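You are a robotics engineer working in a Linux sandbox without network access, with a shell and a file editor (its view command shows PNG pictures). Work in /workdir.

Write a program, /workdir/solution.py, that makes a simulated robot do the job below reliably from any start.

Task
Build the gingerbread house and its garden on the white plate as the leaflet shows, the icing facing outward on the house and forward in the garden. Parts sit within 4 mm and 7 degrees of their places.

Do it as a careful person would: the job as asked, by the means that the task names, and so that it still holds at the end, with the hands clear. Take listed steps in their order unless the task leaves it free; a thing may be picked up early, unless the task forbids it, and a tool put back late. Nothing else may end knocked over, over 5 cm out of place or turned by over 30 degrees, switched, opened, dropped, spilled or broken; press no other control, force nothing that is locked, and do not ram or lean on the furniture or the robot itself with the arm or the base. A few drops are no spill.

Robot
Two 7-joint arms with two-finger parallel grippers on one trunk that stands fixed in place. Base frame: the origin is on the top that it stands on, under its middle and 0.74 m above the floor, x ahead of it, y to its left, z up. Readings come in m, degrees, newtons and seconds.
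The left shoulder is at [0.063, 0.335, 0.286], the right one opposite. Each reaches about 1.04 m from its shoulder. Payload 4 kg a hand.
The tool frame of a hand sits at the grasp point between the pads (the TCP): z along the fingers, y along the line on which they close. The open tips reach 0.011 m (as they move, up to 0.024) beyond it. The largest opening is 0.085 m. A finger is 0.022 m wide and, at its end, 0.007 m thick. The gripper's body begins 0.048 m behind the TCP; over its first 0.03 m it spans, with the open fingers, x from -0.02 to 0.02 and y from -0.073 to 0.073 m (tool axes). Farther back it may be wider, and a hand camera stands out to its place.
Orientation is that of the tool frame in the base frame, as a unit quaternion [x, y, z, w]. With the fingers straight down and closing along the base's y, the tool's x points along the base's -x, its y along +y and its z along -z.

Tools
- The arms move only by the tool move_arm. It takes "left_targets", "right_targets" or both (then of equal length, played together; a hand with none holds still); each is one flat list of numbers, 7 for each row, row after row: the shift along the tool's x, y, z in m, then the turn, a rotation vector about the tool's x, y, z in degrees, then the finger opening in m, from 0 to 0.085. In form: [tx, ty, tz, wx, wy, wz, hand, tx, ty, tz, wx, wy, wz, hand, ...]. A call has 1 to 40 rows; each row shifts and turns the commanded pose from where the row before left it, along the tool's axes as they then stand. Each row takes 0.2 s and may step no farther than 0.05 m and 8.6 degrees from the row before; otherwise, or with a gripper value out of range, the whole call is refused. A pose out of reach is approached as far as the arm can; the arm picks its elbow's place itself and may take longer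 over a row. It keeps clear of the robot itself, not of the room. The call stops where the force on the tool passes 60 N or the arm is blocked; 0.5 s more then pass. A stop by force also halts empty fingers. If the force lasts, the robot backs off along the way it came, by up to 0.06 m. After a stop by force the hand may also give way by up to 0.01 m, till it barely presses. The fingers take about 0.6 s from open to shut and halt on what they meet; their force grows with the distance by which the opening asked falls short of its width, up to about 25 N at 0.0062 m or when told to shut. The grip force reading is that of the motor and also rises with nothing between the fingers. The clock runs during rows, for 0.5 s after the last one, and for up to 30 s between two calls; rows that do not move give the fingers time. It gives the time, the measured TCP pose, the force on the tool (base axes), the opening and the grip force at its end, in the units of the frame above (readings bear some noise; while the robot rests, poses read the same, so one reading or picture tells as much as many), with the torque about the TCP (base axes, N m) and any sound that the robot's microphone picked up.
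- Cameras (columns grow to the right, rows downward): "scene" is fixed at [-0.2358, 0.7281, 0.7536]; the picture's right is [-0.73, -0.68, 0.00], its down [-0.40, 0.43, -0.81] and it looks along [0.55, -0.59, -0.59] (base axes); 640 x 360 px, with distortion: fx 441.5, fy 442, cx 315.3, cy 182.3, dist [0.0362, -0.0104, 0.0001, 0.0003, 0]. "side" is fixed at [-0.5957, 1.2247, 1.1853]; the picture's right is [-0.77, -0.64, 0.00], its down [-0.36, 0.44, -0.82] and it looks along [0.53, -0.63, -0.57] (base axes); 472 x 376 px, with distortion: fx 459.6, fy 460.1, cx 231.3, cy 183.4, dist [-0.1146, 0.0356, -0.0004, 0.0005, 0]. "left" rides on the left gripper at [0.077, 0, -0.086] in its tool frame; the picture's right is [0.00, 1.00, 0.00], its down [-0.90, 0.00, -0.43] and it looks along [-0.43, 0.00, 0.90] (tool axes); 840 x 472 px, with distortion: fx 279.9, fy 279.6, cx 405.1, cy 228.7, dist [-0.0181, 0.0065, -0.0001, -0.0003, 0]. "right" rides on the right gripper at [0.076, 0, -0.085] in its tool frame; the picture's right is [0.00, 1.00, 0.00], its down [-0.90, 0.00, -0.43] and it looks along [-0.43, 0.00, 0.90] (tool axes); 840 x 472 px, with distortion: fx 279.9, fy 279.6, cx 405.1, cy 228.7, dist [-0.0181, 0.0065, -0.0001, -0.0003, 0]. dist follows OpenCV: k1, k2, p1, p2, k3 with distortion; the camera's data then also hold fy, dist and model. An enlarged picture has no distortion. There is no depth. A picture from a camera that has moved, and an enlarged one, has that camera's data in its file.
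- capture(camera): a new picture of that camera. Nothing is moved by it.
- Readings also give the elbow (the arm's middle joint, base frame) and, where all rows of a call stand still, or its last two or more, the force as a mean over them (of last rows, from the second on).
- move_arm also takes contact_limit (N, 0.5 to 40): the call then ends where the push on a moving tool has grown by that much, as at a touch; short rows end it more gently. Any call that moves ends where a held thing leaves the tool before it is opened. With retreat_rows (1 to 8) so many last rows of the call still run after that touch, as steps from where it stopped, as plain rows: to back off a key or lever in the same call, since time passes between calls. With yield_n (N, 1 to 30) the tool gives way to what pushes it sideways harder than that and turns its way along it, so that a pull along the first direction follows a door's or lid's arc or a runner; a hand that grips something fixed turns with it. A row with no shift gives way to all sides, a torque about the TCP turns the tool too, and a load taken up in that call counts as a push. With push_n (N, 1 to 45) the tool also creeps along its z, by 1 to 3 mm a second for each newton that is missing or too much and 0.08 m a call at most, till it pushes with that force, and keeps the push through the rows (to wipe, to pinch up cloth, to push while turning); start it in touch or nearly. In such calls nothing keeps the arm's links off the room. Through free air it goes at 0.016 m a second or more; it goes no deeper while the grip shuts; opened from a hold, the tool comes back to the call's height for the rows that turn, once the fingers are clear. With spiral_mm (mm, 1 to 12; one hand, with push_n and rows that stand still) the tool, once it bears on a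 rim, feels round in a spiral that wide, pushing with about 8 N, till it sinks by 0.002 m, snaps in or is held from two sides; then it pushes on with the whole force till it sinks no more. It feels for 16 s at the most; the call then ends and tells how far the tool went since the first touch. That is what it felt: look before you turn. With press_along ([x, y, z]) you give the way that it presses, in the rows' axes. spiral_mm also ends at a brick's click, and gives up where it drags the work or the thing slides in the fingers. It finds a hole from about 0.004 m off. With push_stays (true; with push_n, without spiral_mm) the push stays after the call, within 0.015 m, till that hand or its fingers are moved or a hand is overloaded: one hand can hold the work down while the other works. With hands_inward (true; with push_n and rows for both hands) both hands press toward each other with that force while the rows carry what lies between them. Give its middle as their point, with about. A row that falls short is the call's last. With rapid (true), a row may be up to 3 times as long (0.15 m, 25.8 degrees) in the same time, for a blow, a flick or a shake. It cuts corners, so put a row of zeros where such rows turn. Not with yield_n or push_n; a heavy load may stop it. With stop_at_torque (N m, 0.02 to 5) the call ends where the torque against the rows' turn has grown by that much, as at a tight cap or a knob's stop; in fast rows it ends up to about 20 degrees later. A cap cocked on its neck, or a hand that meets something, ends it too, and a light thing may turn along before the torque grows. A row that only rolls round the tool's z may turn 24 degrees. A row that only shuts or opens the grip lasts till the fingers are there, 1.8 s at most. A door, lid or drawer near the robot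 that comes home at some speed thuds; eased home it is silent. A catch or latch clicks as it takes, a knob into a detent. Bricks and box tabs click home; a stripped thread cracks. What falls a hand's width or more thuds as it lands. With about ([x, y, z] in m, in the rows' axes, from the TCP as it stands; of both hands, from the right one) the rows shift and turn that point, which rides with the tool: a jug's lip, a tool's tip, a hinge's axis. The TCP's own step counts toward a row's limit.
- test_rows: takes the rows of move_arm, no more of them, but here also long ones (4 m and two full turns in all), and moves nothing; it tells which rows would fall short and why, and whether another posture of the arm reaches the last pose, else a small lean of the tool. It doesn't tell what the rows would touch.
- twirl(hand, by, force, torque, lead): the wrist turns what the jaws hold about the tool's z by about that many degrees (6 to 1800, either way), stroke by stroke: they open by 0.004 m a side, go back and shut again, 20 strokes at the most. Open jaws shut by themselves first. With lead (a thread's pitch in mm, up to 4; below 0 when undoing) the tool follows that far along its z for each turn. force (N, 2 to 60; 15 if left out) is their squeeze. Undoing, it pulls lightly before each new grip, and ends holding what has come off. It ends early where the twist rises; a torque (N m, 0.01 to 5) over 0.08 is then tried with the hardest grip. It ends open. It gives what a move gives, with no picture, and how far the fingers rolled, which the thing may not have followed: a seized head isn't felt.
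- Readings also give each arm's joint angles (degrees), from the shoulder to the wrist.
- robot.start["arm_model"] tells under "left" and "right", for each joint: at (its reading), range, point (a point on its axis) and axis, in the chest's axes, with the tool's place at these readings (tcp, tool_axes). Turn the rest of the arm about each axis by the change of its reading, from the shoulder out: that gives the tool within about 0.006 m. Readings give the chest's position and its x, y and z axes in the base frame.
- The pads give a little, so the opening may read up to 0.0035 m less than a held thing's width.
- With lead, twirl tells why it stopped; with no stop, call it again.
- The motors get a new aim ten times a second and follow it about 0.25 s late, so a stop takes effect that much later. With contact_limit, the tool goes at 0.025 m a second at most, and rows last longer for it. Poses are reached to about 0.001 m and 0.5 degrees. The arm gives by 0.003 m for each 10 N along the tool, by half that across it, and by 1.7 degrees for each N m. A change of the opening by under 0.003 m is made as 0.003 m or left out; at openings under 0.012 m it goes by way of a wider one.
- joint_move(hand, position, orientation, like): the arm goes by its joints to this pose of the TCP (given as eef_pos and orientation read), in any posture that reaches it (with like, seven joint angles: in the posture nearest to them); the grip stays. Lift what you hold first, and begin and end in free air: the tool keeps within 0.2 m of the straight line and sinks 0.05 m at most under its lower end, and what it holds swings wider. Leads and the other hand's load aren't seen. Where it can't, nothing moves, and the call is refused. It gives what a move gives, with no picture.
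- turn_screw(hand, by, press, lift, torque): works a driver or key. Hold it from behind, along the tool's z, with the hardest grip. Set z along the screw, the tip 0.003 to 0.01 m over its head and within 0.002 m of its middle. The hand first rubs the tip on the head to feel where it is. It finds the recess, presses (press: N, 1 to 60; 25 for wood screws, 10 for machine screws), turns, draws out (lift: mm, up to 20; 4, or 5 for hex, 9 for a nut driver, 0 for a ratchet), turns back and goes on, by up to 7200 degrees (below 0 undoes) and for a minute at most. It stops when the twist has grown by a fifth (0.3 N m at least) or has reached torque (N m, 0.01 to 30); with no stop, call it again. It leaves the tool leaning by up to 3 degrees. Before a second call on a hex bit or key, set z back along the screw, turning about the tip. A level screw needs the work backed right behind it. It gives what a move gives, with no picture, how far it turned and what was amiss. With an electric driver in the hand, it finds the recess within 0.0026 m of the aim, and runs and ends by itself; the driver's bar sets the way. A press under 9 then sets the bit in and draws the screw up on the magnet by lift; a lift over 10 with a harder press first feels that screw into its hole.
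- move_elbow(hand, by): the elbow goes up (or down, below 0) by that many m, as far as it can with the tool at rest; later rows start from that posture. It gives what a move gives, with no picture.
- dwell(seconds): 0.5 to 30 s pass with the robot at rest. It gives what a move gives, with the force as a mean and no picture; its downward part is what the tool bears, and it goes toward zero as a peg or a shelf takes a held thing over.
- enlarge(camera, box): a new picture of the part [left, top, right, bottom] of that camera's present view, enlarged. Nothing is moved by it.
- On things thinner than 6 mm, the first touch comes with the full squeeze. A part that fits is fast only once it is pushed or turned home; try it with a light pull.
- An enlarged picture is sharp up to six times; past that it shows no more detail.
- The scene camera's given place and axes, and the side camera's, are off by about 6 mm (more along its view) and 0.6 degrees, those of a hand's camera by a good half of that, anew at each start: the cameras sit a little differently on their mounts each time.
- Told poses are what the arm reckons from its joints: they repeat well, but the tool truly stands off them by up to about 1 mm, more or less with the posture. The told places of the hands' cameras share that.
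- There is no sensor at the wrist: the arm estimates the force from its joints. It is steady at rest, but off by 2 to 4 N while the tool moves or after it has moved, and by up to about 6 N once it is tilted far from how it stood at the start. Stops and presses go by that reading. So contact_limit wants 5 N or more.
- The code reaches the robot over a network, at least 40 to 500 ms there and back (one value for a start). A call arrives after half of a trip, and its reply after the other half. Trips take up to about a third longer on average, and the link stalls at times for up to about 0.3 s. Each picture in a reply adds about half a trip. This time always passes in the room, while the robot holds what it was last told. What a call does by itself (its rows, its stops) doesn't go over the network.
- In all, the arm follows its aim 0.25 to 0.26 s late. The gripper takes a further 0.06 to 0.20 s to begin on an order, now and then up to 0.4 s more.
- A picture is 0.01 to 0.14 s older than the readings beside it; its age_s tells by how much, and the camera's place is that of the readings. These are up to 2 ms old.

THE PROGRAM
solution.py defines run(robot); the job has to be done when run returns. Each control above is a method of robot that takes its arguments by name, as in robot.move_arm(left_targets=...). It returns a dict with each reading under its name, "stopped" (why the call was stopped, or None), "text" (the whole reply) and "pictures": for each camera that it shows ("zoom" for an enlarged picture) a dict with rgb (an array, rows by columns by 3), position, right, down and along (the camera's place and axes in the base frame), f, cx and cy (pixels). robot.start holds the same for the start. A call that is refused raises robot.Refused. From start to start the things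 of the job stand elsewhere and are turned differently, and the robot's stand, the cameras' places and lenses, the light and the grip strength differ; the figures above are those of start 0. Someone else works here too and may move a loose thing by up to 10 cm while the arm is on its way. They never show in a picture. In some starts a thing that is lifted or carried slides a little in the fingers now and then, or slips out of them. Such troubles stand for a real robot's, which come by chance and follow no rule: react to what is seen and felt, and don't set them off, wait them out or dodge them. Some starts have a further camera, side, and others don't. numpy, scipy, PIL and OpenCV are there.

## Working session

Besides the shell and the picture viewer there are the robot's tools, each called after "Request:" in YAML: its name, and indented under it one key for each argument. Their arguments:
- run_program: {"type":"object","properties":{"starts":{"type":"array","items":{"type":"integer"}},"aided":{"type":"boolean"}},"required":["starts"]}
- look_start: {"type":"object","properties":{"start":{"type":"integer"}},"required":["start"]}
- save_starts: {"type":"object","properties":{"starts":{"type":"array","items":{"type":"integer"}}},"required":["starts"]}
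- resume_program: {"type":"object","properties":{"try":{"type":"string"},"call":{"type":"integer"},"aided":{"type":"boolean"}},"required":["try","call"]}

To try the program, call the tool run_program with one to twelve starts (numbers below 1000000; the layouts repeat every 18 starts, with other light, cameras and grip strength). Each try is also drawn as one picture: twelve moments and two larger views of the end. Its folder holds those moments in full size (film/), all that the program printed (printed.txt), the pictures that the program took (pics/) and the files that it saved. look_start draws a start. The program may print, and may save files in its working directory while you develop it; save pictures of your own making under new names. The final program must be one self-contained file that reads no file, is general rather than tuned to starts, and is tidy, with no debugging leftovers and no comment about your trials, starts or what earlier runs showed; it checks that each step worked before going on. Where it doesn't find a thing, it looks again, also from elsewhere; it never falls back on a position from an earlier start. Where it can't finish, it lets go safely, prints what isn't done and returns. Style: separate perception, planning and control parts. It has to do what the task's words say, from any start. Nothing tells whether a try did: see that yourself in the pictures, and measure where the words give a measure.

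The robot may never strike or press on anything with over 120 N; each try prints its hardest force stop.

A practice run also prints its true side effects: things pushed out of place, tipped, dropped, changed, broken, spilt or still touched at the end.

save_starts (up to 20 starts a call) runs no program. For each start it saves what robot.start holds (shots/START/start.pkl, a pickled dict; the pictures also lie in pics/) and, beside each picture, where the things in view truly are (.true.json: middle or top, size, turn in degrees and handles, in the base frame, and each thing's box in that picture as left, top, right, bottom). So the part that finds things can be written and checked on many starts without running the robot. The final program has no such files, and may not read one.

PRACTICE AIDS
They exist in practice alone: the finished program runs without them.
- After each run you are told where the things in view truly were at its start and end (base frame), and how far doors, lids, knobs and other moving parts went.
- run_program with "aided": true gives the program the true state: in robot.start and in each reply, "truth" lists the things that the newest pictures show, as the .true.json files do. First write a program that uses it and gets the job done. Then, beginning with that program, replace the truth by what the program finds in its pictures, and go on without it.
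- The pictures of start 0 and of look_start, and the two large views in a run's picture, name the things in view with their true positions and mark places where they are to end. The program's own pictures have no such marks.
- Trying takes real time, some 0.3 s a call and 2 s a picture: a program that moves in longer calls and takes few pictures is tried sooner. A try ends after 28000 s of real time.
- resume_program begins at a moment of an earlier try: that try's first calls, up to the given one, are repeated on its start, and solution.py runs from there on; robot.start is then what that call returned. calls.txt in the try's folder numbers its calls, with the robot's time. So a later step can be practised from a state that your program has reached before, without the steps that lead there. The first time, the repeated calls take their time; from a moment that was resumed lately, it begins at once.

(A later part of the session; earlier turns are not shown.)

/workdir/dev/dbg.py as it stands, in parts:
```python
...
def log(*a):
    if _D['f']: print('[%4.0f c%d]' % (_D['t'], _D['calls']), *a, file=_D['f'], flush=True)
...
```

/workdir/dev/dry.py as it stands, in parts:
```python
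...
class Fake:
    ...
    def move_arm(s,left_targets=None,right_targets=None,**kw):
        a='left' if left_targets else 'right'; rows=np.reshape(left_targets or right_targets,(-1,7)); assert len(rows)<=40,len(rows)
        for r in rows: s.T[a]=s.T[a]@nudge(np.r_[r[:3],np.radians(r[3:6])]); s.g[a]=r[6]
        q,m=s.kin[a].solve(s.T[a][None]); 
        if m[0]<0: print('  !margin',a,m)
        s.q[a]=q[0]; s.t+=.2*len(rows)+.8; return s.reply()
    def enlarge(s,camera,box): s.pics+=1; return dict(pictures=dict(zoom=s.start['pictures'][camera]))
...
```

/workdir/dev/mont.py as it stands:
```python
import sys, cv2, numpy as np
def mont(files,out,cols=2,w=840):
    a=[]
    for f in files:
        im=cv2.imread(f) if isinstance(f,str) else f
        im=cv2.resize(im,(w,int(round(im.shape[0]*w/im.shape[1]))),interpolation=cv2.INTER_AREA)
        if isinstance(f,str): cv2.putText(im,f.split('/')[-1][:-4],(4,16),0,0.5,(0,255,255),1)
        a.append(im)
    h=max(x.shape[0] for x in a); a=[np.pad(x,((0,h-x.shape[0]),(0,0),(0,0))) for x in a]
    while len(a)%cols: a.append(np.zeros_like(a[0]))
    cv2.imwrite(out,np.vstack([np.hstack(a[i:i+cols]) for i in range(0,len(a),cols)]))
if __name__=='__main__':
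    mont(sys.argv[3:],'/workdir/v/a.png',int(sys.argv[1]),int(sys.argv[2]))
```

View /workdir/v/a.png

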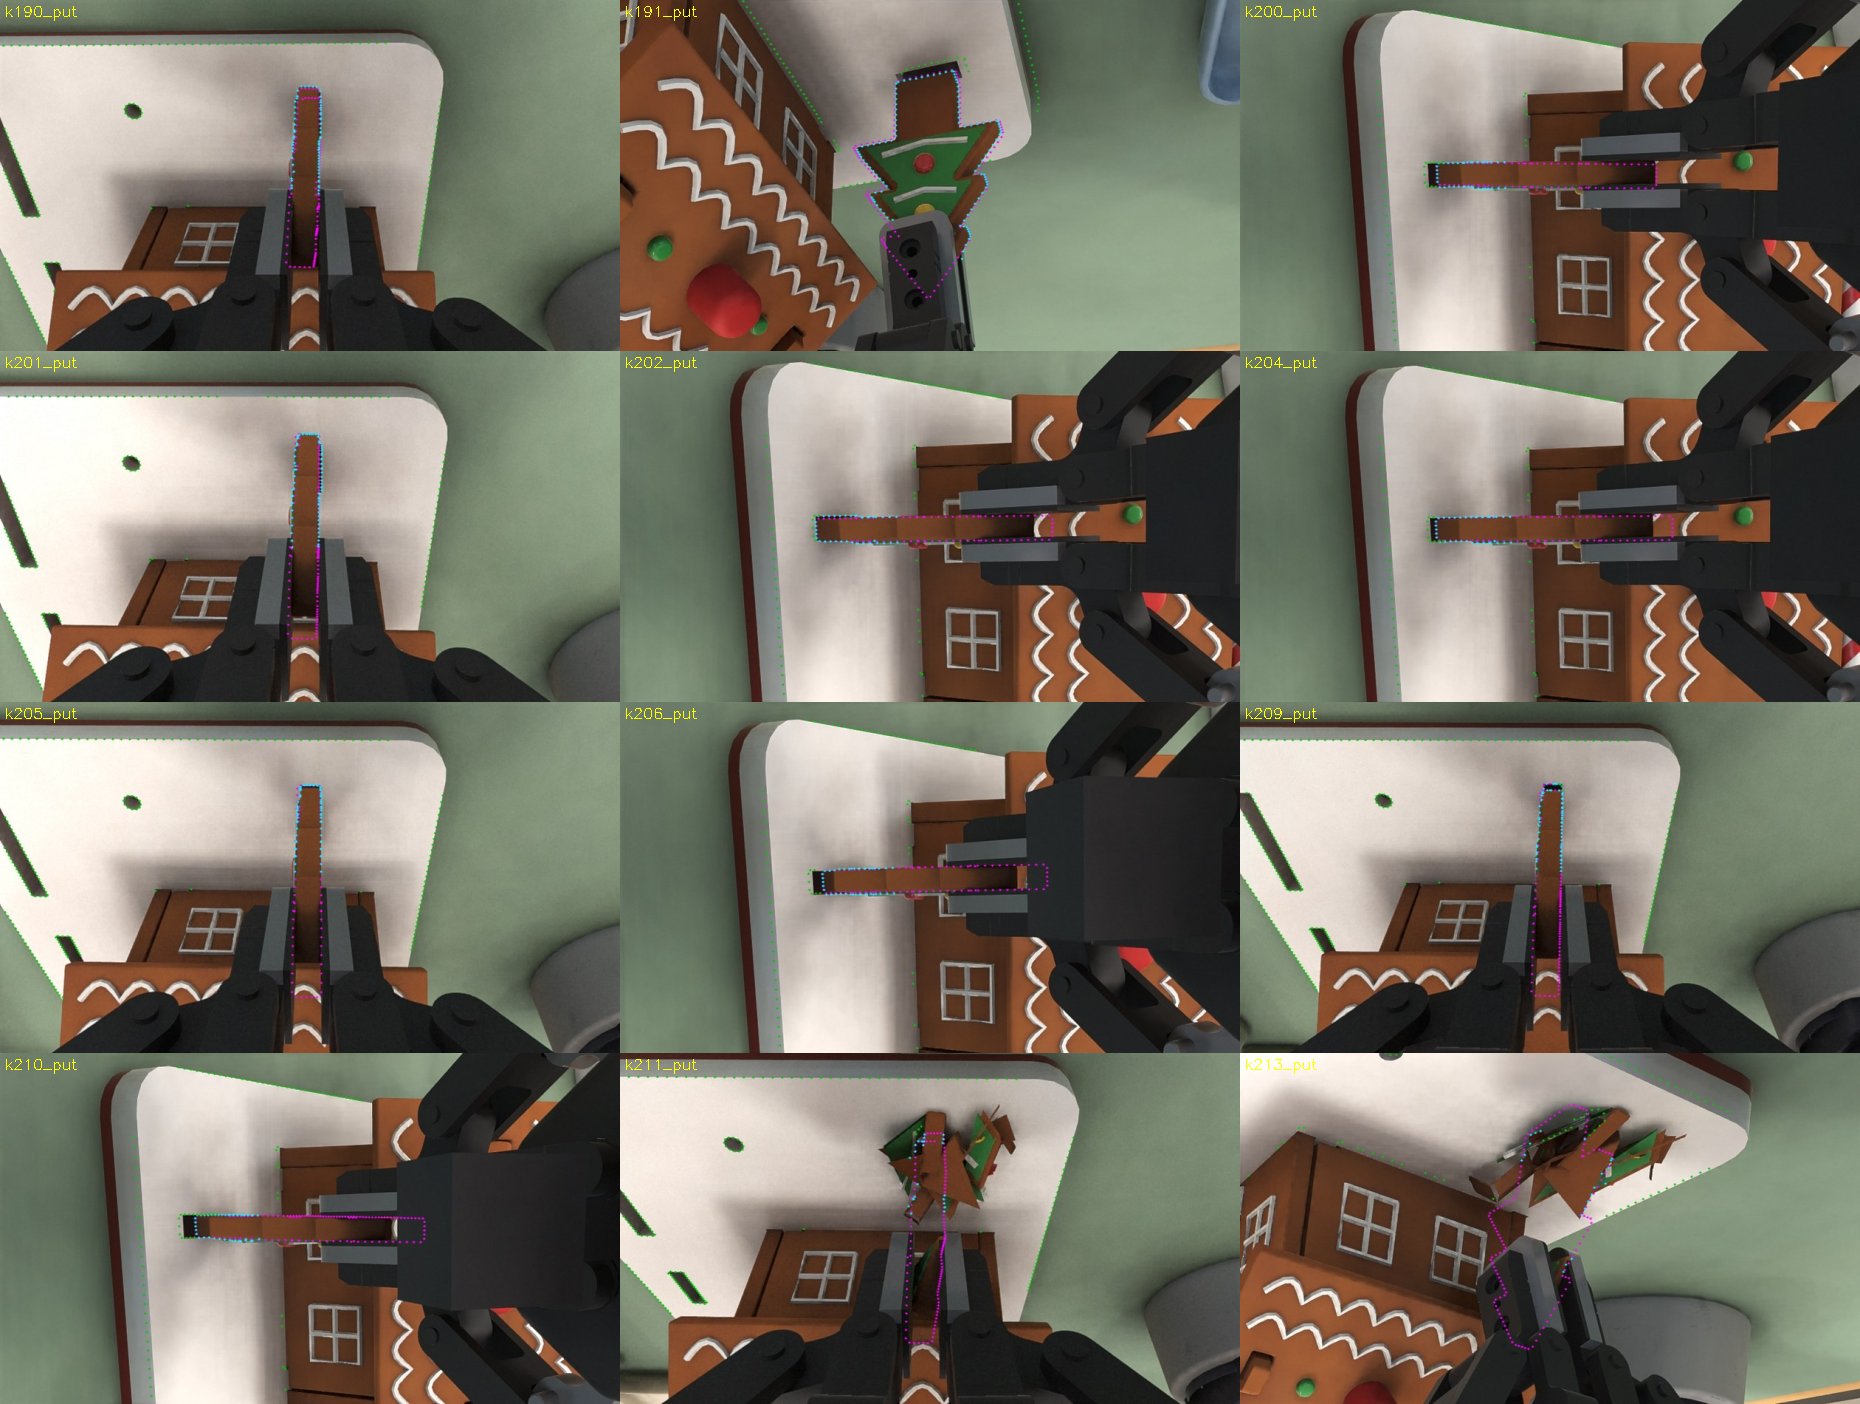

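```bash
cd /workdir; grep -n "== tree" runs/018_start49/log.txt; sed -n 260,461p src/s4_planning.py; cat src/s1_geometry.py | sed -n 1,124p
```

```text
351:[ 726 c369] == tree by right cost 2.0
394:[ 798 c411] == tree by right cost 2.9


# ---- Grasps ----

@dataclass(frozen=True)
class Grip:
    """The opening that the fingers read on a thing, as a rule and at least."""
    width: float
    least: float


FACE_GRIP = Grip(6.9 * MM, 6.1 * MM)
KNOB_GRIP = Grip(17.0 * MM, 15.5 * MM)
HEAD_GRIP = Grip(20.8 * MM, 18.5 * MM)
BALL_GRIP = Grip(23.5 * MM, 19.5 * MM)
STICK_GRIP = Grip(5.8 * MM, 4.5 * MM)
CANDY_GRIP = Grip(10.6 * MM, 9.0 * MM)
FACE_SPOTS = {WINDOW_GABLE: [(0, 103)], DOOR_GABLE: [(0, 103)], TREE: [(0, 65)], MAN: [(0, 61)],
              WALL: [(0, 54), (-16, 54), (16, 54)], FENCE: [(0, 30), (-14.4, 30), (14.4, 30)]}


@dataclass(eq=False)
class Grasp:
    """The tool's pose in a part's frame, and the spot between the pads in the tool's frame."""
    tool: np.ndarray
    spot: np.ndarray
    grip: Grip
    cost: float


def pinches(frame, tilt, grip, depth, cost=0.0, sideways=0.0):
    """Both ways to pinch a frame's origin along its y, coming down its z and tilted about that y."""
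    for flip in (1, -1):
        spot = np.array([flip * sideways, 0.0, FINGER_TIP - depth])
        tool = frame @ turn("y", 180 + tilt) @ turn("z", 90 - 90 * flip) @ shift(*-spot)
        yield Grasp(tool, spot, grip, cost)


def low_corner_depth(reach, tilt):
    """How far past a spot the tips may go if their lowest corner is to reach so far below it."""
    return (reach - 11 * MM * abs(np.sin(np.radians(tilt)))) / np.cos(np.radians(tilt))


def grasps_of(part):
    """The grasps that suit a part's shape and come more or less from above."""
    shape, grasps = part.shape, []
    for x, z in FACE_SPOTS.get(shape, []):
        for tilt in span(-55, 55, 5):
            grasps += pinches(shift(x * MM, 0, z * MM), tilt, FACE_GRIP, 9 * MM, abs(x) / 12)
    if shape is MAN:
        for tilt in span(-30, 30, 7.5):
            depth = min(6.5 * MM, low_corner_depth(9 * MM, tilt))
            grasps += pinches(shift(z=59.5 * MM) @ turn("z", 90), tilt, HEAD_GRIP, depth)
    if shape is ROOF:
        for azimuth, tilt in itertools.product(range(0, 180, 30), span(-40, 40, 10)):
            frame = shift(y=-SKIN - 9 * MM) @ turn("x", 90) @ turn("z", azimuth)
            grasps += pinches(frame, tilt, KNOB_GRIP, low_corner_depth(6.5 * MM, tilt), abs(tilt) / 20)
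    if shape is CANDY:
        for roll, tilt in itertools.product(span(-45, 45, 15), span(-30, 30, 10)):
            grasps += pinches(turn("x", roll), tilt, CANDY_GRIP, low_corner_depth(3 * MM, tilt), abs(tilt) / 20)
    if shape in LOLLIPOPS and not part.lies:
        for azimuth, tilt in itertools.product(range(0, 360, 30), (0, 15, 25, 35)):
            grasps += pinches(shift(z=BALL_HEIGHT) @ turn("z", azimuth), tilt, BALL_GRIP, 6 * MM)
    elif shape in LOLLIPOPS:
        tilts = (35, 45, 55, 65, 82, 97, 112)
        for azimuth, tilt, skew in itertools.product(range(0, 360, 15), tilts, span(-30, 30, 15)):
            frame, sideways = turn("z", azimuth) @ turn("y", tilt) @ turn("z", skew), 4 * MM * (tilt < 60)
            grasps += pinches(shift(z=BALL_HEIGHT) @ frame, 0, BALL_GRIP, 5 * MM, abs(skew) / 15, sideways)
            if tilt > 80 and skew == 0:
                grasps += pinches(shift(z=35 * MM) @ frame, 0, STICK_GRIP, 3 * MM, 3.0)
    rises = part.pose[2, :3] @ np.array([grasp.tool[:3, :3] for grasp in grasps])
    steepest = 0.4 if shape in LOLLIPOPS else 0.75
    return [grasp for grasp, (_, y, z) in zip(grasps, rises) if z < -0.55 and abs(y) < steepest]


def symmetries_of(shape):
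    """The turns in a part's own frame that leave it looking the same."""
    if shape is ROOF:
        return [np.eye(4), turn("y", 180)]
    if shape is CANDY:
        return [turn("z", end) @ turn("x", roll) for end in (0, 180) for roll in span(-45, 45, 15)]
    if shape in LOLLIPOPS:
        return [turn("z", yaw) for yaw in range(0, 360, 15)]
    return [np.eye(4)]


# ---- Picking and placing ----

def aloft(tools, in_tool):
    """The tool poses raised until all that rides on the tool is above the work."""
    balls = move_balls(tools, in_tool)
    lowest = (balls[..., 2] - balls[..., 3]).min(-1)
    return shifted(tools, np.maximum(HEADROOM + 15 * MM - lowest, 0.0)[..., None] * UP)


def station_costs(arm, shape, tools, grasps, way_out, obstacles):
    """What it costs to take or leave a part with each of the tool poses, and the postures with the part aloft.

    The cost is infinite where it can't be done.
    """
    hand = hand_balls(grasps[0].grip.width + OPEN_BY)
    backed, raised = tools @ shift(z=-BACK_OFF), shifted(tools, 30 * MM * way_out)
    raised_parts = raised @ inverse(np.array([grasp.tool for grasp in grasps]))
    bottoms = move_balls(raised_parts, shape.balls[::4])[..., 2].min(1)
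    carried = shifted(raised, np.maximum(HEADROOM + 20 * MM - bottoms, 0.0)[:, None] * UP)
    stops = np.array([aloft(backed, hand), backed, tools, raised, aloft(carried, hand)])
    joints, margin = arm.kinematics.solve(stops.reshape(-1, 4, 4))
    joints, margin = joints.reshape(5, -1, 7), margin.reshape(5, -1).min(0)
    swing = np.degrees(np.abs(np.diff(joints, axis=0)).max((0, 2)))
    costs = np.full(len(tools), np.inf)
    able = np.flatnonzero((margin > 2.5) & (swing < 50))
    if len(able):
        stages = [joints[2], (joints[1] + 3 * joints[2]) / 4, joints[1], joints[3], joints[0], joints[4]]
        bodies = [arm.kinematics.body(stage[able], hand) for stage in stages]
        gap = np.min([obstacles.gap(body) for body in bodies], axis=0)
        bulk = np.min([obstacles.gap(body[:, body[0, :, 3] > 15 * MM]) for body in bodies], axis=0)
        links = np.min([obstacles.gap(body[:, body[0, :, 3] > 9 * MM]) for body in bodies], axis=0)
        unknown = -np.minimum(obstacles.height(bodies[0], 0.0), 0.0)
        lean = angle_between(tools[able, :3, 2], -UP)
        cost = (lean / 25) ** 2 + 3 * ramp(gap, 6 * MM, MM) + 3 * ramp(links, 30 * MM, 3 * MM) + unknown / (15 * MM)
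        cost += 4 * ramp(bulk, 10 * MM, 4 * MM) + 2 * ramp(margin[able], 10, 2)
        costs[able] = np.where((gap > MM) & (links > 4 * MM), cost, np.inf)
    return costs, joints[4]


@dataclass
class Transfer:
    """Which arm takes which part how to which place, and the part's pose there, in the place's frame."""
    arm: object
    part: Part
    grasp: Grasp
    place: Place
    goal: np.ndarray
    cost: float
    eyes_tried: list = field(default_factory=list)


def transfers_by(arm, part, grasps, place, frame, obstacles):
    """The better ways for one arm to bring a part to a place with some grasps of one kind."""
    tools = part.pose @ np.array([grasp.tool for grasp in grasps])
    picks, lifted = station_costs(arm, part.shape, tools, grasps, part.way_out, obstacles)
    picks += [grasp.cost for grasp in grasps]
    pairs = [(i, place.pose @ symmetry) for i in np.argsort(picks)[:40] if np.isfinite(picks[i])
             for symmetry in symmetries_of(part.shape)]
    if not pairs:
        return
    chosen = [i for i, _ in pairs]
    tools = np.array([frame @ shifted(goal, place.drop * place.way_out) @ grasps[i].tool for i, goal in pairs])
    way_out = frame[:3, :3] @ place.way_out
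    costs, arrived = station_costs(arm, part.shape, tools, [grasps[i] for i in chosen], way_out, obstacles)
    costs += picks[chosen] + np.degrees(np.abs(arrived - lifted[chosen]).max(1)) / 250
    for k in np.argsort(costs)[:8]:
        if np.isfinite(costs[k]):
            rise = (place.depth + 3 * MM) * UP
            eye, goal = transform(tools[k], arm.camera[:3, 3]) + rise, pairs[k][1]
            unseen = 1 - sight_share(Part(part.shape, shifted(frame @ goal, rise)), eye, obstacles.fine)
            yield Transfer(arm, part, grasps[chosen[k]], place, goal, costs[k] + 4 * unseen)


def cost_of(transfer):
    return transfer.cost if transfer else 100.0


def plan_transfer(world, part, place, on_plate=True):
    """The best way for either arm to bring a part to a place, or None. Grasps that have failed cost more."""
    transfers, grasps = [], grasps_of(part)
    for grasp, failed in itertools.product(grasps, world.failed):
        if failed.part.shape is part.shape and np.abs(failed.grasp.tool - grasp.tool).max() < 0.2:
            grasp.cost += 1.5
    for arm, grip in itertools.product(world.arms, dict.fromkeys(grasp.grip for grasp in grasps)):
        frame, obstacles = world.plates[arm] if on_plate else np.eye(4), world.obstacles(arm, part, REST[None])
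        alike = [grasp for grasp in grasps if grasp.grip is grip]
        transfers += transfers_by(arm, part, alike, place, frame, obstacles)
    return min(transfers, key=cost_of, default=None)


def plan_next(world, parts, places):
    """The easiest transfer of the best way to share out like parts among their places."""
    plans = {(part, place): plan_transfer(world, part, place) for part in parts for place in places}
    shares = [list(zip(some_parts, some_places)) for some_parts in itertools.permutations(parts)
              for some_places in itertools.permutations(places)]
    best = min(shares, key=lambda share: sum(cost_of(plans[pair]) for pair in share))
    return min((plans[pair] for pair in best), key=cost_of)


def plan_from_lying(world, part, place):
    """A transfer of a lying lollipop to its place or, if that is too awkward, to a vacant spot where it is not."""
    direct = plan_transfer(world, part, place)
    if cost_of(direct) < 11:
        return direct
    lying = resting_poses(part.shape)[1]
    stages = [shift(*spot[:2]) @ turn("z", yaw) @ shift(x=-BALL_HEIGHT / 2) @ lying
              for spot in world.vacant for yaw in range(0, 360, 30)]
    costs = np.array([cost_of(plan_transfer(world, Part(part.shape, stage), place)) for stage in stages])
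    log('staging', cost_of(direct), np.sort(costs)[:4])  #DBG
    for i in np.argsort(costs)[:6]:
        staging = plan_transfer(world, part, Place(part.shape, stages[i], UP, 0.0), on_plate=False)
        if staging and costs[i] + 3 < cost_of(direct):
            return staging
    return direct


"""Builds the gingerbread house and its garden on the white plate, as the leaflet shows.

One arm carries each part while the other watches it from the side. The part is measured against
the plate in both hand cameras, lowered into its place by feel, released and then checked.

Sections: geometry, the kit, perception, planning, control, the job.
Lengths are in metres, poses are 4 x 4 matrices and angles are in degrees unless noted.
"""
import copy
import itertools
from collections import Counter
from dataclasses import dataclass, field

import cv2
import numpy as np
from scipy.spatial import cKDTree
from scipy.spatial.transform import Rotation

MM = 0.001
UP = np.array([0.0, 0.0, 1.0])
NO_BALLS = np.zeros((0, 4))


# ==================================================================================================
# Geometry
# ==================================================================================================

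def make_pose(rotation, position):
    pose = np.eye(4)
    pose[:3, :3] = rotation
    pose[:3, 3] = position
    return pose


def shift(x=0.0, y=0.0, z=0.0):
    return make_pose(np.eye(3), (x, y, z))


def turn(axis, degrees):
    return make_pose(Rotation.from_euler(axis, degrees, degrees=True).as_matrix(), 0.0)


def shifted(poses, offsets):
    """One pose or a stack of poses, shifted along the base's axes."""
    poses = np.array(poses)
    poses[..., :3, 3] += offsets
    return poses


def nudge(step):
    """The pose given by a shift and a rotation vector in radians."""
    return make_pose(Rotation.from_rotvec(step[3:6]).as_matrix(), step[:3])


def step_of(pose):
    return np.r_[pose[:3, 3], Rotation.from_matrix(pose[:3, :3]).as_rotvec()]


def inverse(pose):
    return np.linalg.inv(pose)


def transform(pose, points):
    return np.asarray(points) @ pose[:3, :3].T + pose[:3, 3]


def unit(vectors):
    return vectors / (np.linalg.norm(vectors, axis=-1, keepdims=True) + 1e-12)


def dot(a, b):
    return np.sum(a * b, axis=-1)


def length(vectors):
    return np.linalg.norm(vectors, axis=-1)


def angle_between(a, b):
    return np.degrees(np.arccos(np.clip(dot(unit(a), unit(b)), -1.0, 1.0)))


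def direction(azimuth, elevation):
    az, el = np.radians(azimuth), np.radians(elevation)
    return np.array([np.cos(el) * np.cos(az), np.cos(el) * np.sin(az), np.sin(el)])


def grid(*axes):
    return np.stack(np.meshgrid(*axes, indexing="ij"), -1).reshape(-1, len(axes))


def span(low, high, pitch):
    """Values from low to high that lie at most a pitch apart."""
    return np.linspace(low, high, int(np.ceil((high - low) / pitch - 1e-6)) + 1)


def ramp(values, low, high):
    return np.clip((values - low) / (high - low), 0.0, 1.0)


def as_balls(points, radius):
    """Bodies are handled as rows of balls: x, y, z and radius."""
    points = np.reshape(points, (-1, 3))
    return np.column_stack([points, np.broadcast_to(radius, len(points))])


def move_balls(poses, balls):
    """The balls as they stand at one pose, or at each of a stack of poses."""
    centres = balls[:, :3] @ np.swapaxes(poses[..., :3, :3], -1, -2) + poses[..., None, :3, 3]
    return np.concatenate([centres, np.broadcast_to(balls[:, 3:], centres.shape[:-1] + (1,))], axis=-1)


def join_balls(groups):
    return np.vstack([NO_BALLS, *groups])


def hidden(points, eye, balls, behind=0.0):
    """Which points have one of the balls between themselves and the eye, or up to so far behind them."""
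    rays, centres = points - eye, balls[:, :3] - eye
    along = unit(rays) @ centres.T
    nearest = np.clip(along, 0.0, length(rays)[:, None] + behind)
    return np.any(dot(centres, centres) - 2 * along * nearest + nearest ** 2 < balls[:, 3] ** 2, axis=1)
```

```bash
cd /workdir; cat > solution.py <<'EOF'
import numpy as np, cv2
from scipy.spatial.transform import Rotation
np.set_printoptions(suppress=True, precision=2, linewidth=200)
def run(robot):
    r = robot.start
    p0 = np.array(r['right_eef_pos'])
    def show(r, tag):
        print(tag, (np.array(r['right_eef_pos'])-p0)*1e3, r['right_orientation'], 'F', r['right_ft_force'], 'T', r['right_torque'], 'g', r['right_finger_gap'], r['right_gripper_force'], r['stopped'])
    show(r, 'start')
    R = Rotation.from_quat(r['right_orientation']).as_matrix()
    print(R)
    def pics(tag):
        a = robot.enlarge(camera='right', box=[330,200,480,285])['pictures']['zoom']['rgb']
        b = robot.enlarge(camera='left', box=[300,80,560,226])['pictures']['zoom']['rgb']
    pics('0')
    for i in range(8):
        d = R.T @ np.array([0,0,-0.0005])
        r = robot.move_arm(right_targets=[*np.round(d,4),0,0,0,0.0063])
        show(r, str(i))
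        if i in (1,3): pics(str(i))
        if r['right_finger_gap']>0.009: break
    print(r['text'])
EOF
```

```text
(no output)
```

Request:
resume_program:
  try: "018_start49"
  call: 442

```text
start 49: the program ran to its end; ended at 862 s after 14 calls; force stops 0; side effects: gb tree0 is still touched; picture: runs/019_start49/film.png
truly, at the start (base frame, m): building plate middle [0.271, -0.059, 0.008], turned 2.0 degrees; door gable middle [0.318, 0.334, 0.063], turned -90.0 degrees; window gable middle [0.393, 0.334, 0.063], turned -90.0 degrees; side wall biscuit middle [0.249, 0.334, 0.037], turned -90.0 degrees; side wall biscuit middle [0.184, 0.334, 0.037], turned -90.0 degrees; biscuit tree middle [0.382, -0.277, 0.043], turned -95.0 degrees; biscuit tree middle [0.374, -0.361, 0.043], turned -95.0 degrees; gingerbread man middle [0.367, -0.446, 0.04], turned -95.0 degrees; biscuit fence middle [0.204, -0.266, 0.026], turned -95.0 degrees; biscuit fence middle [0.288, -0.273, 0.026], turned -95.0 degrees; roof biscuit middle [0.361, 0.199, 0.016], turned -90.0 degrees; roof biscuit middle [0.217, 0.199, 0.016], turned -90.0 degrees; candy stick middle [0.233, -0.444, 0.021], turned -95.0 degrees; red lollipop middle [0.315, -0.345, 0.013], turned -119.0 degrees; yellow lollipop middle [0.205, -0.366, 0.042], turned -95.0 degrees; yellow t-shirt middle [0.539, -0.02, 0.04], its own corners (two of the hem, then the upper outer ends) [[0.458, -0.015, 0.007], [0.534, 0.003, 0.006], [0.555, -0.118, 0.006], [0.478, 0.053, 0.008]], the middle of its top edge [0.631, -0.073, 0.007], 17% lying open
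truly, at the end (base frame, m): building plate middle [0.271, -0.058, 0.008], turned 2.0 degrees; door gable middle [0.272, -0.078, 0.063], turned 2.0 degrees; window gable middle [0.268, 0.017, 0.063], turned -178.0 degrees; side wall biscuit middle [0.223, -0.032, 0.037], turned -88.0 degrees; side wall biscuit middle [0.316, -0.029, 0.037], turned 92.0 degrees; biscuit tree middle [0.174, -0.013, 0.048], turned 1.0 degrees; biscuit tree middle [0.364, -0.006, 0.043], turned 1.0 degrees; gingerbread man middle [0.367, -0.446, 0.04], turned -95.0 degrees; biscuit fence middle [0.204, -0.266, 0.026], turned -95.0 degrees; biscuit fence middle [0.288, -0.273, 0.026], turned -95.0 degrees; roof biscuit middle [0.308, -0.028, 0.099], turned -178.0 degrees; roof biscuit middle [0.232, -0.032, 0.099], turned 2.0 degrees; candy stick middle [0.27, -0.03, 0.126], turned 2.0 degrees; red lollipop middle [0.316, -0.345, 0.014], turned -119.0 degrees; yellow lollipop middle [0.205, -0.366, 0.042], turned -95.0 degrees; cream biscuit tray middle [0.289, 0.269, 0.013], turned -90.0 degrees
start [0. 0. 0.] [0.999, 0.005, 0.032, -0.012] F [-1.0, 0.4, 1.5] T [-0.19, -0.25, 0.01] g 0.0072 4.0 None
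[[ 1.    0.01  0.06]
 [ 0.01 -1.    0.02]
 [ 0.06 -0.02 -1.  ]]
0 [-0.1  0.2  0. ] [0.999, 0.005, 0.032, -0.012] F [-0.9, 0.8, -0.1] T [-0.14, -0.26, 0.0] g 0.0072 4.3 None
1 [-0.1  0.2 -0.1] [0.999, 0.005, 0.032, -0.012] F [-1.0, 0.3, 1.9] T [-0.17, -0.25, -0.01] g 0.0072 4.5 None
2 [-0.9  0.3 -2.4] [0.999, 0.005, 0.037, -0.012] F [-1.1, -0.8, 0.3] T [-0.01, -0.22, 0.01] g 0.0072 4.4 None
3 [-0.9  0.2 -2.5] [0.999, 0.005, 0.037, -0.013] F [-1.2, -0.6, -0.3] T [-0.01, -0.26, 0.0] g 0.0072 4.5 None
4 [-0.9  0.2 -2.5] [0.999, 0.005, 0.037, -0.013] F [-1.3, -0.9, -0.2] T [0.03, -0.27, 0.0] g 0.0072 4.7 None
5 [ 0.   0.1 -3.4] [0.999, 0.005, 0.036, -0.013] F [-0.8, 0.3, -0.1] T [-0.22, -0.05, -0.05] g 0.0072 4.1 None
6 [ 0.1  0.2 -3.4] [0.999, 0.005, 0.036, -0.012] F [-1.0, 0.4, -0.4] T [-0.24, -0.05, -0.04] g 0.0072 4.3 None
7 [ 0.2  0.1 -4.5] [0.999, 0.005, 0.036, -0.013] F [-1.1, -0.5, -0.5] T [0.0, -0.2, 0.02] g 0.0072 4.4 None
time: 861.9
left_eef_pos: [0.1787, 0.1777, 0.2153]
left_orientation: [0.764, 0.405, -0.476, 0.159]
left_ft_force: [-1.5, 0.1, 0.6]
left_torque: [0.0, -0.15, 0.34]
left_finger_gap: 0.0852
left_gripper_force: 0.0
left_joint angles: [-8.1, 26.9, 0.1, 131.4, -33.3, 77.9, -22.9]
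left_elbow: [0.2479, 0.3622, 0.661]
right_eef_pos: [0.174, -0.0124, 0.0901]
right_orientation: [0.999, 0.005, 0.036, -0.013]
right_ft_force: [-1.1, -0.5, -0.5]
right_torque: [0.0, -0.2, 0.02]
right_finger_gap: 0.0072
right_gripper_force: 4.4
right_joint angles: [72.8, 23.4, -0.6, 126.9, 8.2, 27.2, -80.0]
right_elbow: [0.1151, -0.1721, 0.672]
right joints allow a turn about the tool's z of: [160.0, -320.0]
chest position: [-0.0001, 0.0001, 0.2859]
chest axes: [[1.0, 0.0, 0.0], [0.0, 1.0, 0.0], [0.0, 0.0, 1.0]]
```

```bash
cd /workdir; ls runs | tail -3; ls runs/019_start49 runs/019_start49/pics | head -30; sed -n 436,446p runs/018_start49/calls.txt; ls runs/018_start49 | grep -v "^k"
```

```text
018_start64
018_start65
019_start49
runs/019_start49:
calls.txt
film
film.png
pics
printed.txt
solution.py

runs/019_start49/pics:
493_zoom.json
493_zoom.png
494_zoom.json
494_zoom.png
497_zoom.json
497_zoom.png
498_zoom.json
498_zoom.png
501_zoom.json
501_zoom.png
502_zoom.json
502_zoom.png
436 842.9 s enlarge
437 844.9 s move_arm
438 846.1 s move_arm
439 846.4 s enlarge
440 847.2 s enlarge
441 848.9 s move_arm
442 850.1 s move_arm
443 851.5 s move_arm
444 851.9 s enlarge
445 852.5 s enlarge
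446 854.3 s move_arm
calls.txt
film
film.png
log.txt
pics
printed.txt
solution.py
state01_c90.pkl
state02_c136.pkl
state03_c182.pkl
state04_c226.pkl
state05_c273.pkl
state06_c329.pkl
state07_c369.pkl
state08_c411.pkl
```

```bash
cd /workdir; cat > solution.py <<'EOF'
import numpy as np, cv2
from scipy.spatial.transform import Rotation
np.set_printoptions(suppress=True, precision=2, linewidth=200)
def run(robot):
    r = robot.start
    p0 = np.array(r['right_eef_pos'])
    def show(r, tag):
        print(tag, (np.array(r['right_eef_pos'])-p0)*1e3, r['right_orientation'], 'F', r['right_ft_force'], 'T', r['right_torque'], 'g', r['right_finger_gap'], r['right_gripper_force'], r['stopped'])
    R = Rotation.from_quat(r['right_orientation']).as_matrix()
    d = R.T @ np.array([0,0,-0.001])
    r = robot.move_arm(right_targets=[*np.round(d,4),0,0,0,0.0063]*2)
    show(r, 'a')
    print([l for l in r['text'].split('\n') if 'sound' in l or 'hear' in l])
EOF
python3 dev/mont.py 2 800 runs/019_start49/pics/49[3478]_zoom.png runs/019_start49/pics/50[12]_zoom.png
```

```text
(no output)
```

Request:
resume_program:
  try: "018_start49"
  call: 442

```text
start 49: the program ran to its end; ended at 852 s after 1 calls; force stops 0; side effects: gb tree0 is still touched; picture: runs/020_start49/film.png
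truly, at the start (base frame, m): building plate middle [0.271, -0.059, 0.008], turned 2.0 degrees; door gable middle [0.318, 0.334, 0.063], turned -90.0 degrees; window gable middle [0.393, 0.334, 0.063], turned -90.0 degrees; side wall biscuit middle [0.249, 0.334, 0.037], turned -90.0 degrees; side wall biscuit middle [0.184, 0.334, 0.037], turned -90.0 degrees; biscuit tree middle [0.382, -0.277, 0.043], turned -95.0 degrees; biscuit tree middle [0.374, -0.361, 0.043], turned -95.0 degrees; gingerbread man middle [0.367, -0.446, 0.04], turned -95.0 degrees; biscuit fence middle [0.204, -0.266, 0.026], turned -95.0 degrees; biscuit fence middle [0.288, -0.273, 0.026], turned -95.0 degrees; roof biscuit middle [0.361, 0.199, 0.016], turned -90.0 degrees; roof biscuit middle [0.217, 0.199, 0.016], turned -90.0 degrees; candy stick middle [0.233, -0.444, 0.021], turned -95.0 degrees; red lollipop middle [0.315, -0.345, 0.013], turned -119.0 degrees; yellow lollipop middle [0.205, -0.366, 0.042], turned -95.0 degrees; yellow t-shirt middle [0.539, -0.02, 0.04], its own corners (two of the hem, then the upper outer ends) [[0.458, -0.015, 0.007], [0.534, 0.003, 0.006], [0.555, -0.118, 0.006], [0.478, 0.053, 0.008]], the middle of its top edge [0.631, -0.073, 0.007], 17% lying open
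truly, at the end (base frame, m): building plate middle [0.271, -0.058, 0.008], turned 2.0 degrees; door gable middle [0.272, -0.078, 0.063], turned 2.0 degrees; window gable middle [0.268, 0.017, 0.063], turned -178.0 degrees; side wall biscuit middle [0.316, -0.029, 0.037], turned 92.0 degrees; biscuit tree middle [0.173, -0.013, 0.05], turned 1.0 degrees; biscuit tree middle [0.364, -0.006, 0.043], turned 1.0 degrees; gingerbread man middle [0.367, -0.446, 0.04], turned -95.0 degrees; biscuit fence middle [0.204, -0.266, 0.026], turned -95.0 degrees; biscuit fence middle [0.288, -0.273, 0.026], turned -95.0 degrees; roof biscuit middle [0.308, -0.029, 0.099], turned -178.0 degrees; roof biscuit middle [0.232, -0.032, 0.099], turned 2.0 degrees; candy stick middle [0.27, -0.03, 0.126], turned 2.0 degrees; red lollipop middle [0.316, -0.345, 0.014], turned -119.0 degrees; yellow lollipop middle [0.205, -0.366, 0.042], turned -95.0 degrees; cream biscuit tray middle [0.289, 0.269, 0.013], turned -90.0 degrees; small washing basket middle [0.53, -0.03, 0.043], turned -90.0 degrees
a [-0.5  0.4 -3. ] [0.999, 0.005, 0.037, -0.012] F [-1.5, -1.3, -0.4] T [-0.07, -0.27, 0.1] g 0.0072 4.1 None
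[]
```

View /workdir/v/a.png

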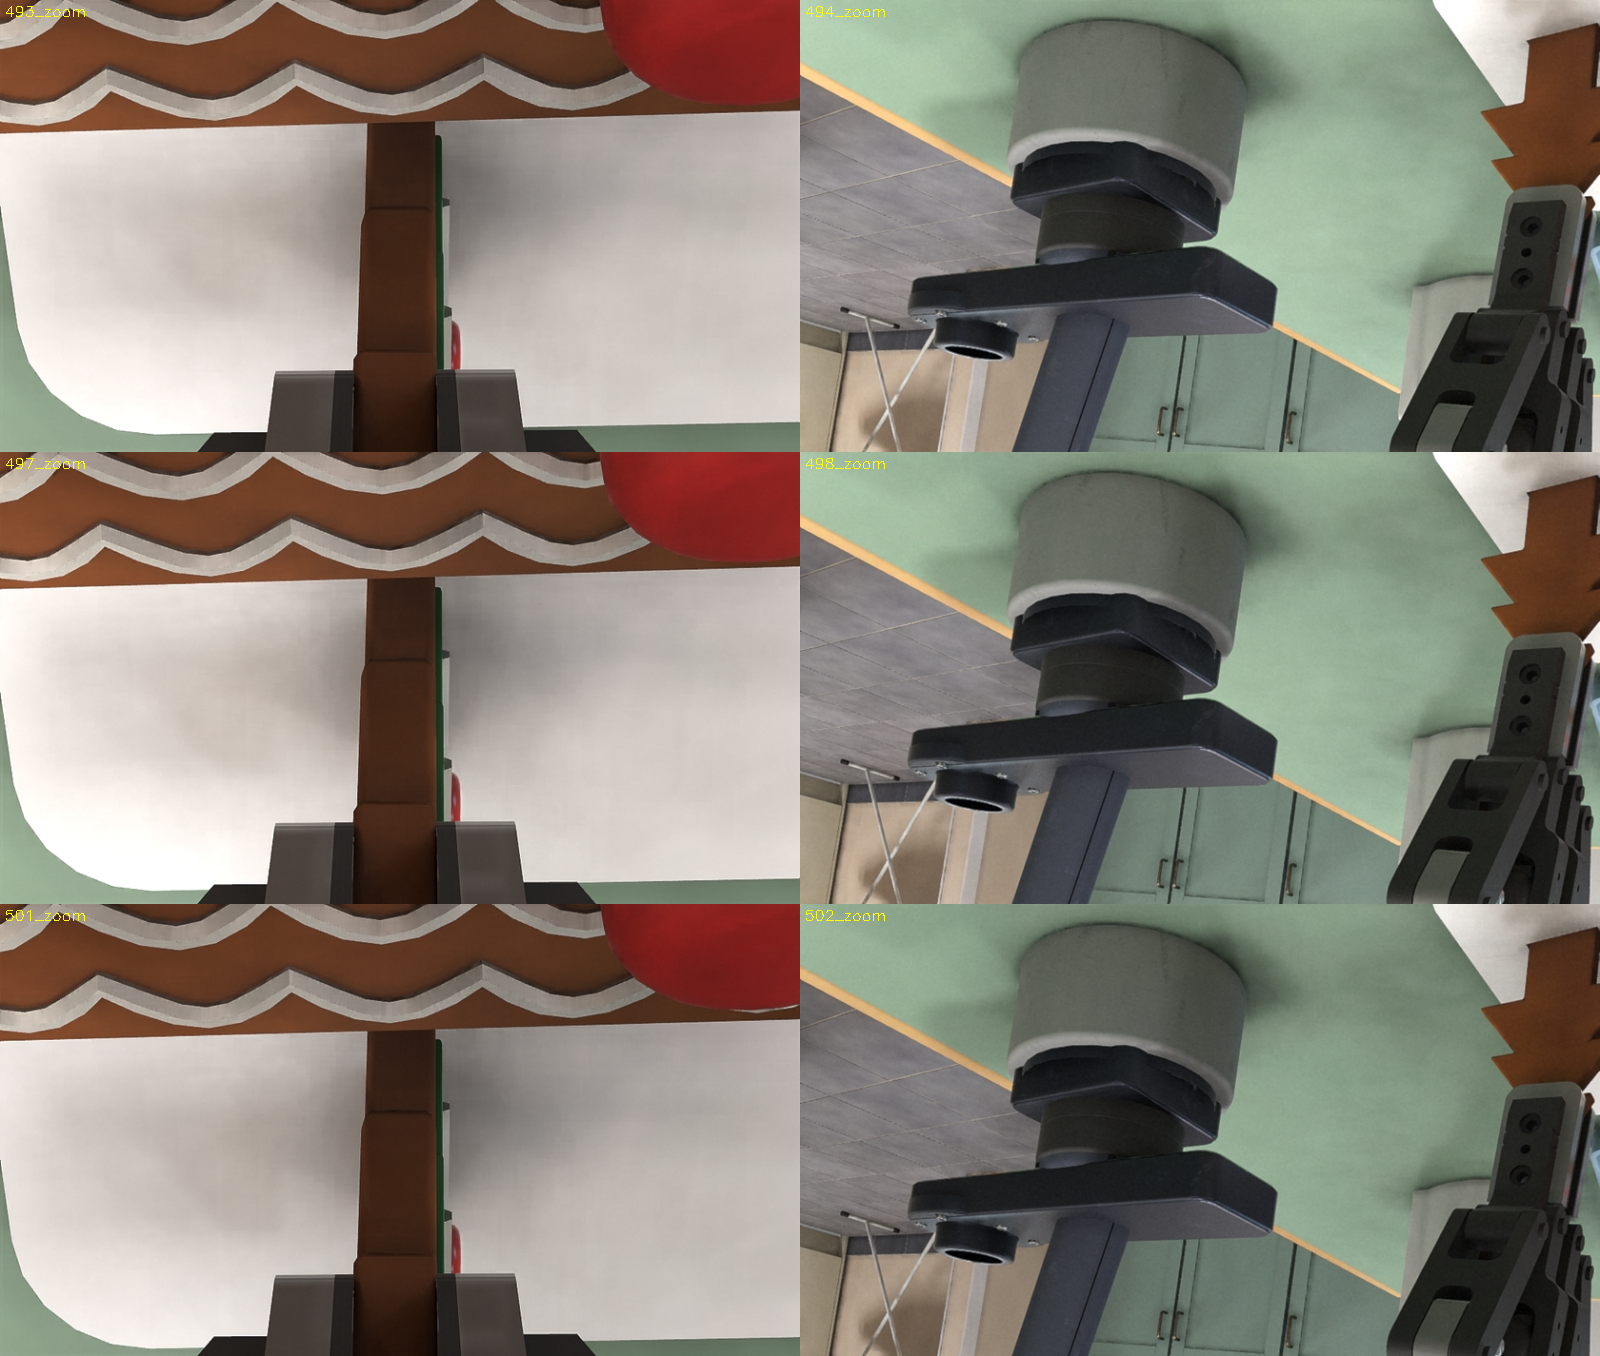

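```bash
cd /workdir; cat > solution.py <<'EOF'
import numpy as np, cv2
from scipy.spatial.transform import Rotation
np.set_printoptions(suppress=True, precision=2, linewidth=200)
def run(robot):
    r = robot.start
    p0 = np.array(r['right_eef_pos'])
    def show(r, tag):
        print(tag, (np.array(r['right_eef_pos'])-p0)*1e3, 'F', r['right_ft_force'], 'g', r['right_finger_gap'], r['right_gripper_force'], r['stopped'] or '')
    R = Rotation.from_quat(r['right_orientation']).as_matrix()
    def go(v, n=1, o=0.0063):
        return robot.move_arm(right_targets=[*np.round(R.T @ np.array(v)*1e-3/n,4),0,0,0,o]*n)
    show(go([0,0,-2],2),'in')
    for i in range(16):
        r = go([0,-0.4,0])
        show(r, '%.1f' % (-0.4*(i+1)))
        if r['right_gripper_force']>15 or r['right_finger_gap']>0.0095: break
EOF
cat > dev/grips.py <<'EOF'
import sys,re,glob,collections,numpy as np
rows=[]
for f in glob.glob('/workdir/runs/01[78]_*/log.txt'):
    part=None
    for l in open(f):
        m=re.search(r'== (.*) by',l)
        if m: part=m.group(1)
        m=re.search(r'grip ([\d.]+) -> ([\d.]+) ([\d.]+) N',l)
        if m and part in('tree','fence','side wall','window gable','door gable'): rows.append((f,float(m.group(1)),float(m.group(2)),float(m.group(3))))
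top=collections.defaultdict(list)
for f,a,g,n in rows: top[f].append(n)
top={f:np.percentile(v,90) for f,v in top.items()}
by=collections.defaultdict(list)
for f,a,g,n in rows: by[a].append((g,n/top[f]))
for a in sorted(by):
    v=np.array(by[a]); print(a,len(v),'firm %.2f touch %.2f'%((v[:,1]>0.75).mean(),(v[:,1]>0.2).mean()), sorted(collections.Counter(v[:,0]).items()))
print(sorted(np.round(list(top.values()),1)))
EOF
python3 dev/grips.py
```

```text
6.1 147 firm 0.88 touch 1.00 [(np.float64(6.7), 132), (np.float64(7.0), 5), (np.float64(7.1), 1), (np.float64(7.2), 7), (np.float64(7.3), 2)]
6.2 58 firm 0.81 touch 1.00 [(np.float64(6.8), 48), (np.float64(7.1), 5), (np.float64(7.3), 5)]
6.3 197 firm 0.43 touch 0.88 [(np.float64(6.7), 57), (np.float64(6.8), 23), (np.float64(6.9), 22), (np.float64(7.0), 19), (np.float64(7.1), 37), (np.float64(7.2), 39)]
6.4 49 firm 0.39 touch 0.88 [(np.float64(6.7), 19), (np.float64(6.8), 5), (np.float64(7.3), 25)]
6.6 45 firm 0.13 touch 0.18 [(np.float64(6.7), 9), (np.float64(6.8), 1), (np.float64(6.9), 1), (np.float64(7.1), 2), (np.float64(7.2), 12), (np.float64(7.3), 9), (np.float64(7.5), 11)]
6.7 64 firm 0.03 touch 0.16 [(np.float64(6.7), 3), (np.float64(7.1), 9), (np.float64(7.2), 12), (np.float64(7.3), 11), (np.float64(7.6), 29)]
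6.8 71 firm 0.00 touch 0.03 [(np.float64(6.7), 2), (np.float64(6.8), 3), (np.float64(7.0), 14), (np.float64(7.1), 12), (np.float64(7.2), 7), (np.float64(7.3), 5), (np.float64(7.7), 28)]
6.9 6 firm 0.00 touch 0.00 [(np.float64(6.7), 1), (np.float64(7.0), 3), (np.float64(7.8), 2)]
7.0 5 firm 0.20 touch 0.40 [(np.float64(7.2), 1), (np.float64(7.3), 1), (np.float64(7.7), 1), (np.float64(7.9), 2)]
7.1 46 firm 0.02 touch 0.37 [(np.float64(6.7), 7), (np.float64(6.8), 4), (np.float64(7.0), 2), (np.float64(7.1), 3), (np.float64(7.2), 1), (np.float64(7.5), 2), (np.float64(7.6), 2), (np.float64(7.7), 4), (np.float64(8.0), 21)]
7.2 25 firm 0.00 touch 0.40 [(np.float64(6.7), 3), (np.float64(6.8), 2), (np.float64(6.9), 1), (np.float64(7.1), 2), (np.float64(7.2), 2), (np.float64(7.5), 2), (np.float64(7.6), 1), (np.float64(8.1), 12)]
7.3 2 firm 0.00 touch 0.50 [(np.float64(7.1), 1), (np.float64(8.2), 1)]
7.4 2 firm 0.00 touch 0.50 [(np.float64(6.7), 1), (np.float64(7.0), 1)]
7.5 23 firm 0.00 touch 0.35 [(np.float64(6.7), 7), (np.float64(6.8), 6), (np.float64(7.1), 4), (np.float64(7.2), 4), (np.float64(7.3), 2)]
7.6 3 firm 0.00 touch 0.00 [(np.float64(7.3), 3)]
7.8 6 firm 0.00 touch 0.00 [(np.float64(7.2), 1), (np.float64(7.5), 2), (np.float64(7.6), 1), (np.float64(7.7), 2)]
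7.9 6 firm 0.00 touch 0.00 [(np.float64(7.1), 1), (np.float64(7.5), 3), (np.float64(7.9), 1), (np.float64(8.0), 1)]
8.0 2 firm 0.00 touch 0.00 [(np.float64(7.6), 1), (np.float64(7.7), 1)]
8.1 2 firm 0.00 touch 0.00 [(np.float64(7.7), 2)]
8.2 202 firm 0.00 touch 0.00 [(np.float64(7.0), 5), (np.float64(7.1), 4), (np.float64(7.2), 13), (np.float64(7.5), 25), (np.float64(7.6), 30), (np.float64(7.7), 33), (np.float64(7.8), 4), (np.float64(7.9), 2), (np.float64(8.0), 24), (np.float64(8.1), 13), (np.float64(8.2), 1), (np.float64(8.3), 2), (np.float64(8.4), 23), (np.float64(8.5), 3), (np.float64(8.7), 6), (np.float64(8.8), 6), (np.float64(8.9), 2), (np.float64(9.0), 2), (np.float64(9.1), 1), (np.float64(9.2), 3)]
[np.float64(2.0), np.float64(2.3), np.float64(2.3), np.float64(2.4), np.float64(2.5), np.float64(2.7), np.float64(2.8), np.float64(2.8), np.float64(2.8), np.float64(2.9), np.float64(2.9), np.float64(3.0), np.float64(3.0), np.float64(3.0), np.float64(3.1), np.float64(3.3), np.float64(3.5), np.float64(3.5), np.float64(3.6), np.float64(3.6), np.float64(3.7), np.float64(3.8), np.float64(3.8), np.float64(3.9)]
```

Request:
resume_program:
  try: "018_start49"
  call: 442

```text
start 49: the program ran to its end; ended at 871 s after 17 calls; force stops 0; side effects: gb tree0 is still touched; picture: runs/021_start49/film.png
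truly, at the start (base frame, m): building plate middle [0.271, -0.059, 0.008], turned 2.0 degrees; door gable middle [0.318, 0.334, 0.063], turned -90.0 degrees; window gable middle [0.393, 0.334, 0.063], turned -90.0 degrees; side wall biscuit middle [0.249, 0.334, 0.037], turned -90.0 degrees; side wall biscuit middle [0.184, 0.334, 0.037], turned -90.0 degrees; biscuit tree middle [0.382, -0.277, 0.043], turned -95.0 degrees; biscuit tree middle [0.374, -0.361, 0.043], turned -95.0 degrees; gingerbread man middle [0.367, -0.446, 0.04], turned -95.0 degrees; biscuit fence middle [0.204, -0.266, 0.026], turned -95.0 degrees; biscuit fence middle [0.288, -0.273, 0.026], turned -95.0 degrees; roof biscuit middle [0.361, 0.199, 0.016], turned -90.0 degrees; roof biscuit middle [0.217, 0.199, 0.016], turned -90.0 degrees; candy stick middle [0.233, -0.444, 0.021], turned -95.0 degrees; red lollipop middle [0.315, -0.345, 0.013], turned -119.0 degrees; yellow lollipop middle [0.205, -0.366, 0.042], turned -95.0 degrees; yellow t-shirt middle [0.539, -0.02, 0.04], its own corners (two of the hem, then the upper outer ends) [[0.458, -0.015, 0.007], [0.534, 0.003, 0.006], [0.555, -0.118, 0.006], [0.478, 0.053, 0.008]], the middle of its top edge [0.631, -0.073, 0.007], 17% lying open
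truly, at the end (base frame, m): building plate middle [0.271, -0.059, 0.008], turned 2.0 degrees; door gable middle [0.272, -0.078, 0.063], turned 2.0 degrees; window gable middle [0.268, 0.017, 0.063], turned -178.0 degrees; side wall biscuit middle [0.316, -0.029, 0.037], turned 92.0 degrees; biscuit tree middle [0.174, -0.017, 0.05], turned 1.0 degrees; biscuit tree middle [0.364, -0.006, 0.043], turned 1.0 degrees; gingerbread man middle [0.367, -0.446, 0.04], turned -95.0 degrees; biscuit fence middle [0.204, -0.266, 0.026], turned -95.0 degrees; biscuit fence middle [0.288, -0.273, 0.026], turned -95.0 degrees; roof biscuit middle [0.308, -0.029, 0.099], turned -178.0 degrees; roof biscuit middle [0.232, -0.032, 0.099], turned 2.0 degrees; candy stick middle [0.27, -0.03, 0.126], turned 2.0 degrees; red lollipop middle [0.316, -0.345, 0.014], turned -119.0 degrees; yellow lollipop middle [0.205, -0.366, 0.042], turned -95.0 degrees; cream biscuit tray middle [0.289, 0.269, 0.013], turned -90.0 degrees; blue biscuit tray middle [0.281, -0.353, 0.01], turned -95.0 degrees
in [-0.5  0.4 -3. ] F [-1.5, -1.3, -0.4] g 0.0072 4.1 
-0.4 [-0.6  0.5 -2.9] F [-1.8, -1.4, -0.4] g 0.0072 4.7 
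-0.8 [-0.6  0.6 -2.9] F [-1.7, -1.4, -0.2] g 0.0072 3.9 
-1.2 [-0.6  0.5 -3. ] F [-1.7, -0.6, -0.4] g 0.0072 3.9 
-1.6 [-0.6  0.3 -2.9] F [-1.8, -0.5, -0.6] g 0.0072 4.8 
-2.0 [-0.2 -0.7 -2.8] F [-0.9, 0.4, 0.2] g 0.0068 4.2 
-2.4 [-0.6 -1.9 -2.9] F [-0.9, -0.3, -2.2] g 0.0068 4.0 
-2.8 [-0.6 -1.9 -2.9] F [-1.2, -0.2, -2.2] g 0.0068 3.6 
-3.2 [-0.6 -2.  -2.9] F [-1.1, -0.1, -2.4] g 0.0068 4.0 
-3.6 [ 0.  -2.6 -2.9] F [-1.5, 0.2, -0.5] g 0.0072 3.9 
-4.0 [ 0.  -2.8 -3. ] F [-1.6, 0.2, -0.4] g 0.0072 4.2 
-4.4 [-0.5 -3.6 -2.7] F [-0.5, 1.8, -0.7] g 0.0072 4.0 
-4.8 [-0.4 -3.8 -2.7] F [-1.5, 1.4, -0.3] g 0.0072 5.1 
-5.2 [-0.2 -4.1 -2.5] F [-0.9, 1.2, -0.5] g 0.0076 4.5 
-5.6 [-0.1 -4.2 -2.8] F [-0.7, 1.0, -0.2] g 0.0076 4.9 
-6.0 [-0.6 -5.1 -2.8] F [-1.4, 2.6, -0.5] g 0.0076 5.6 
-6.4 [-0.5 -5.6 -2.7] F [-2.1, 2.4, -0.1] g 0.0076 6.6
```

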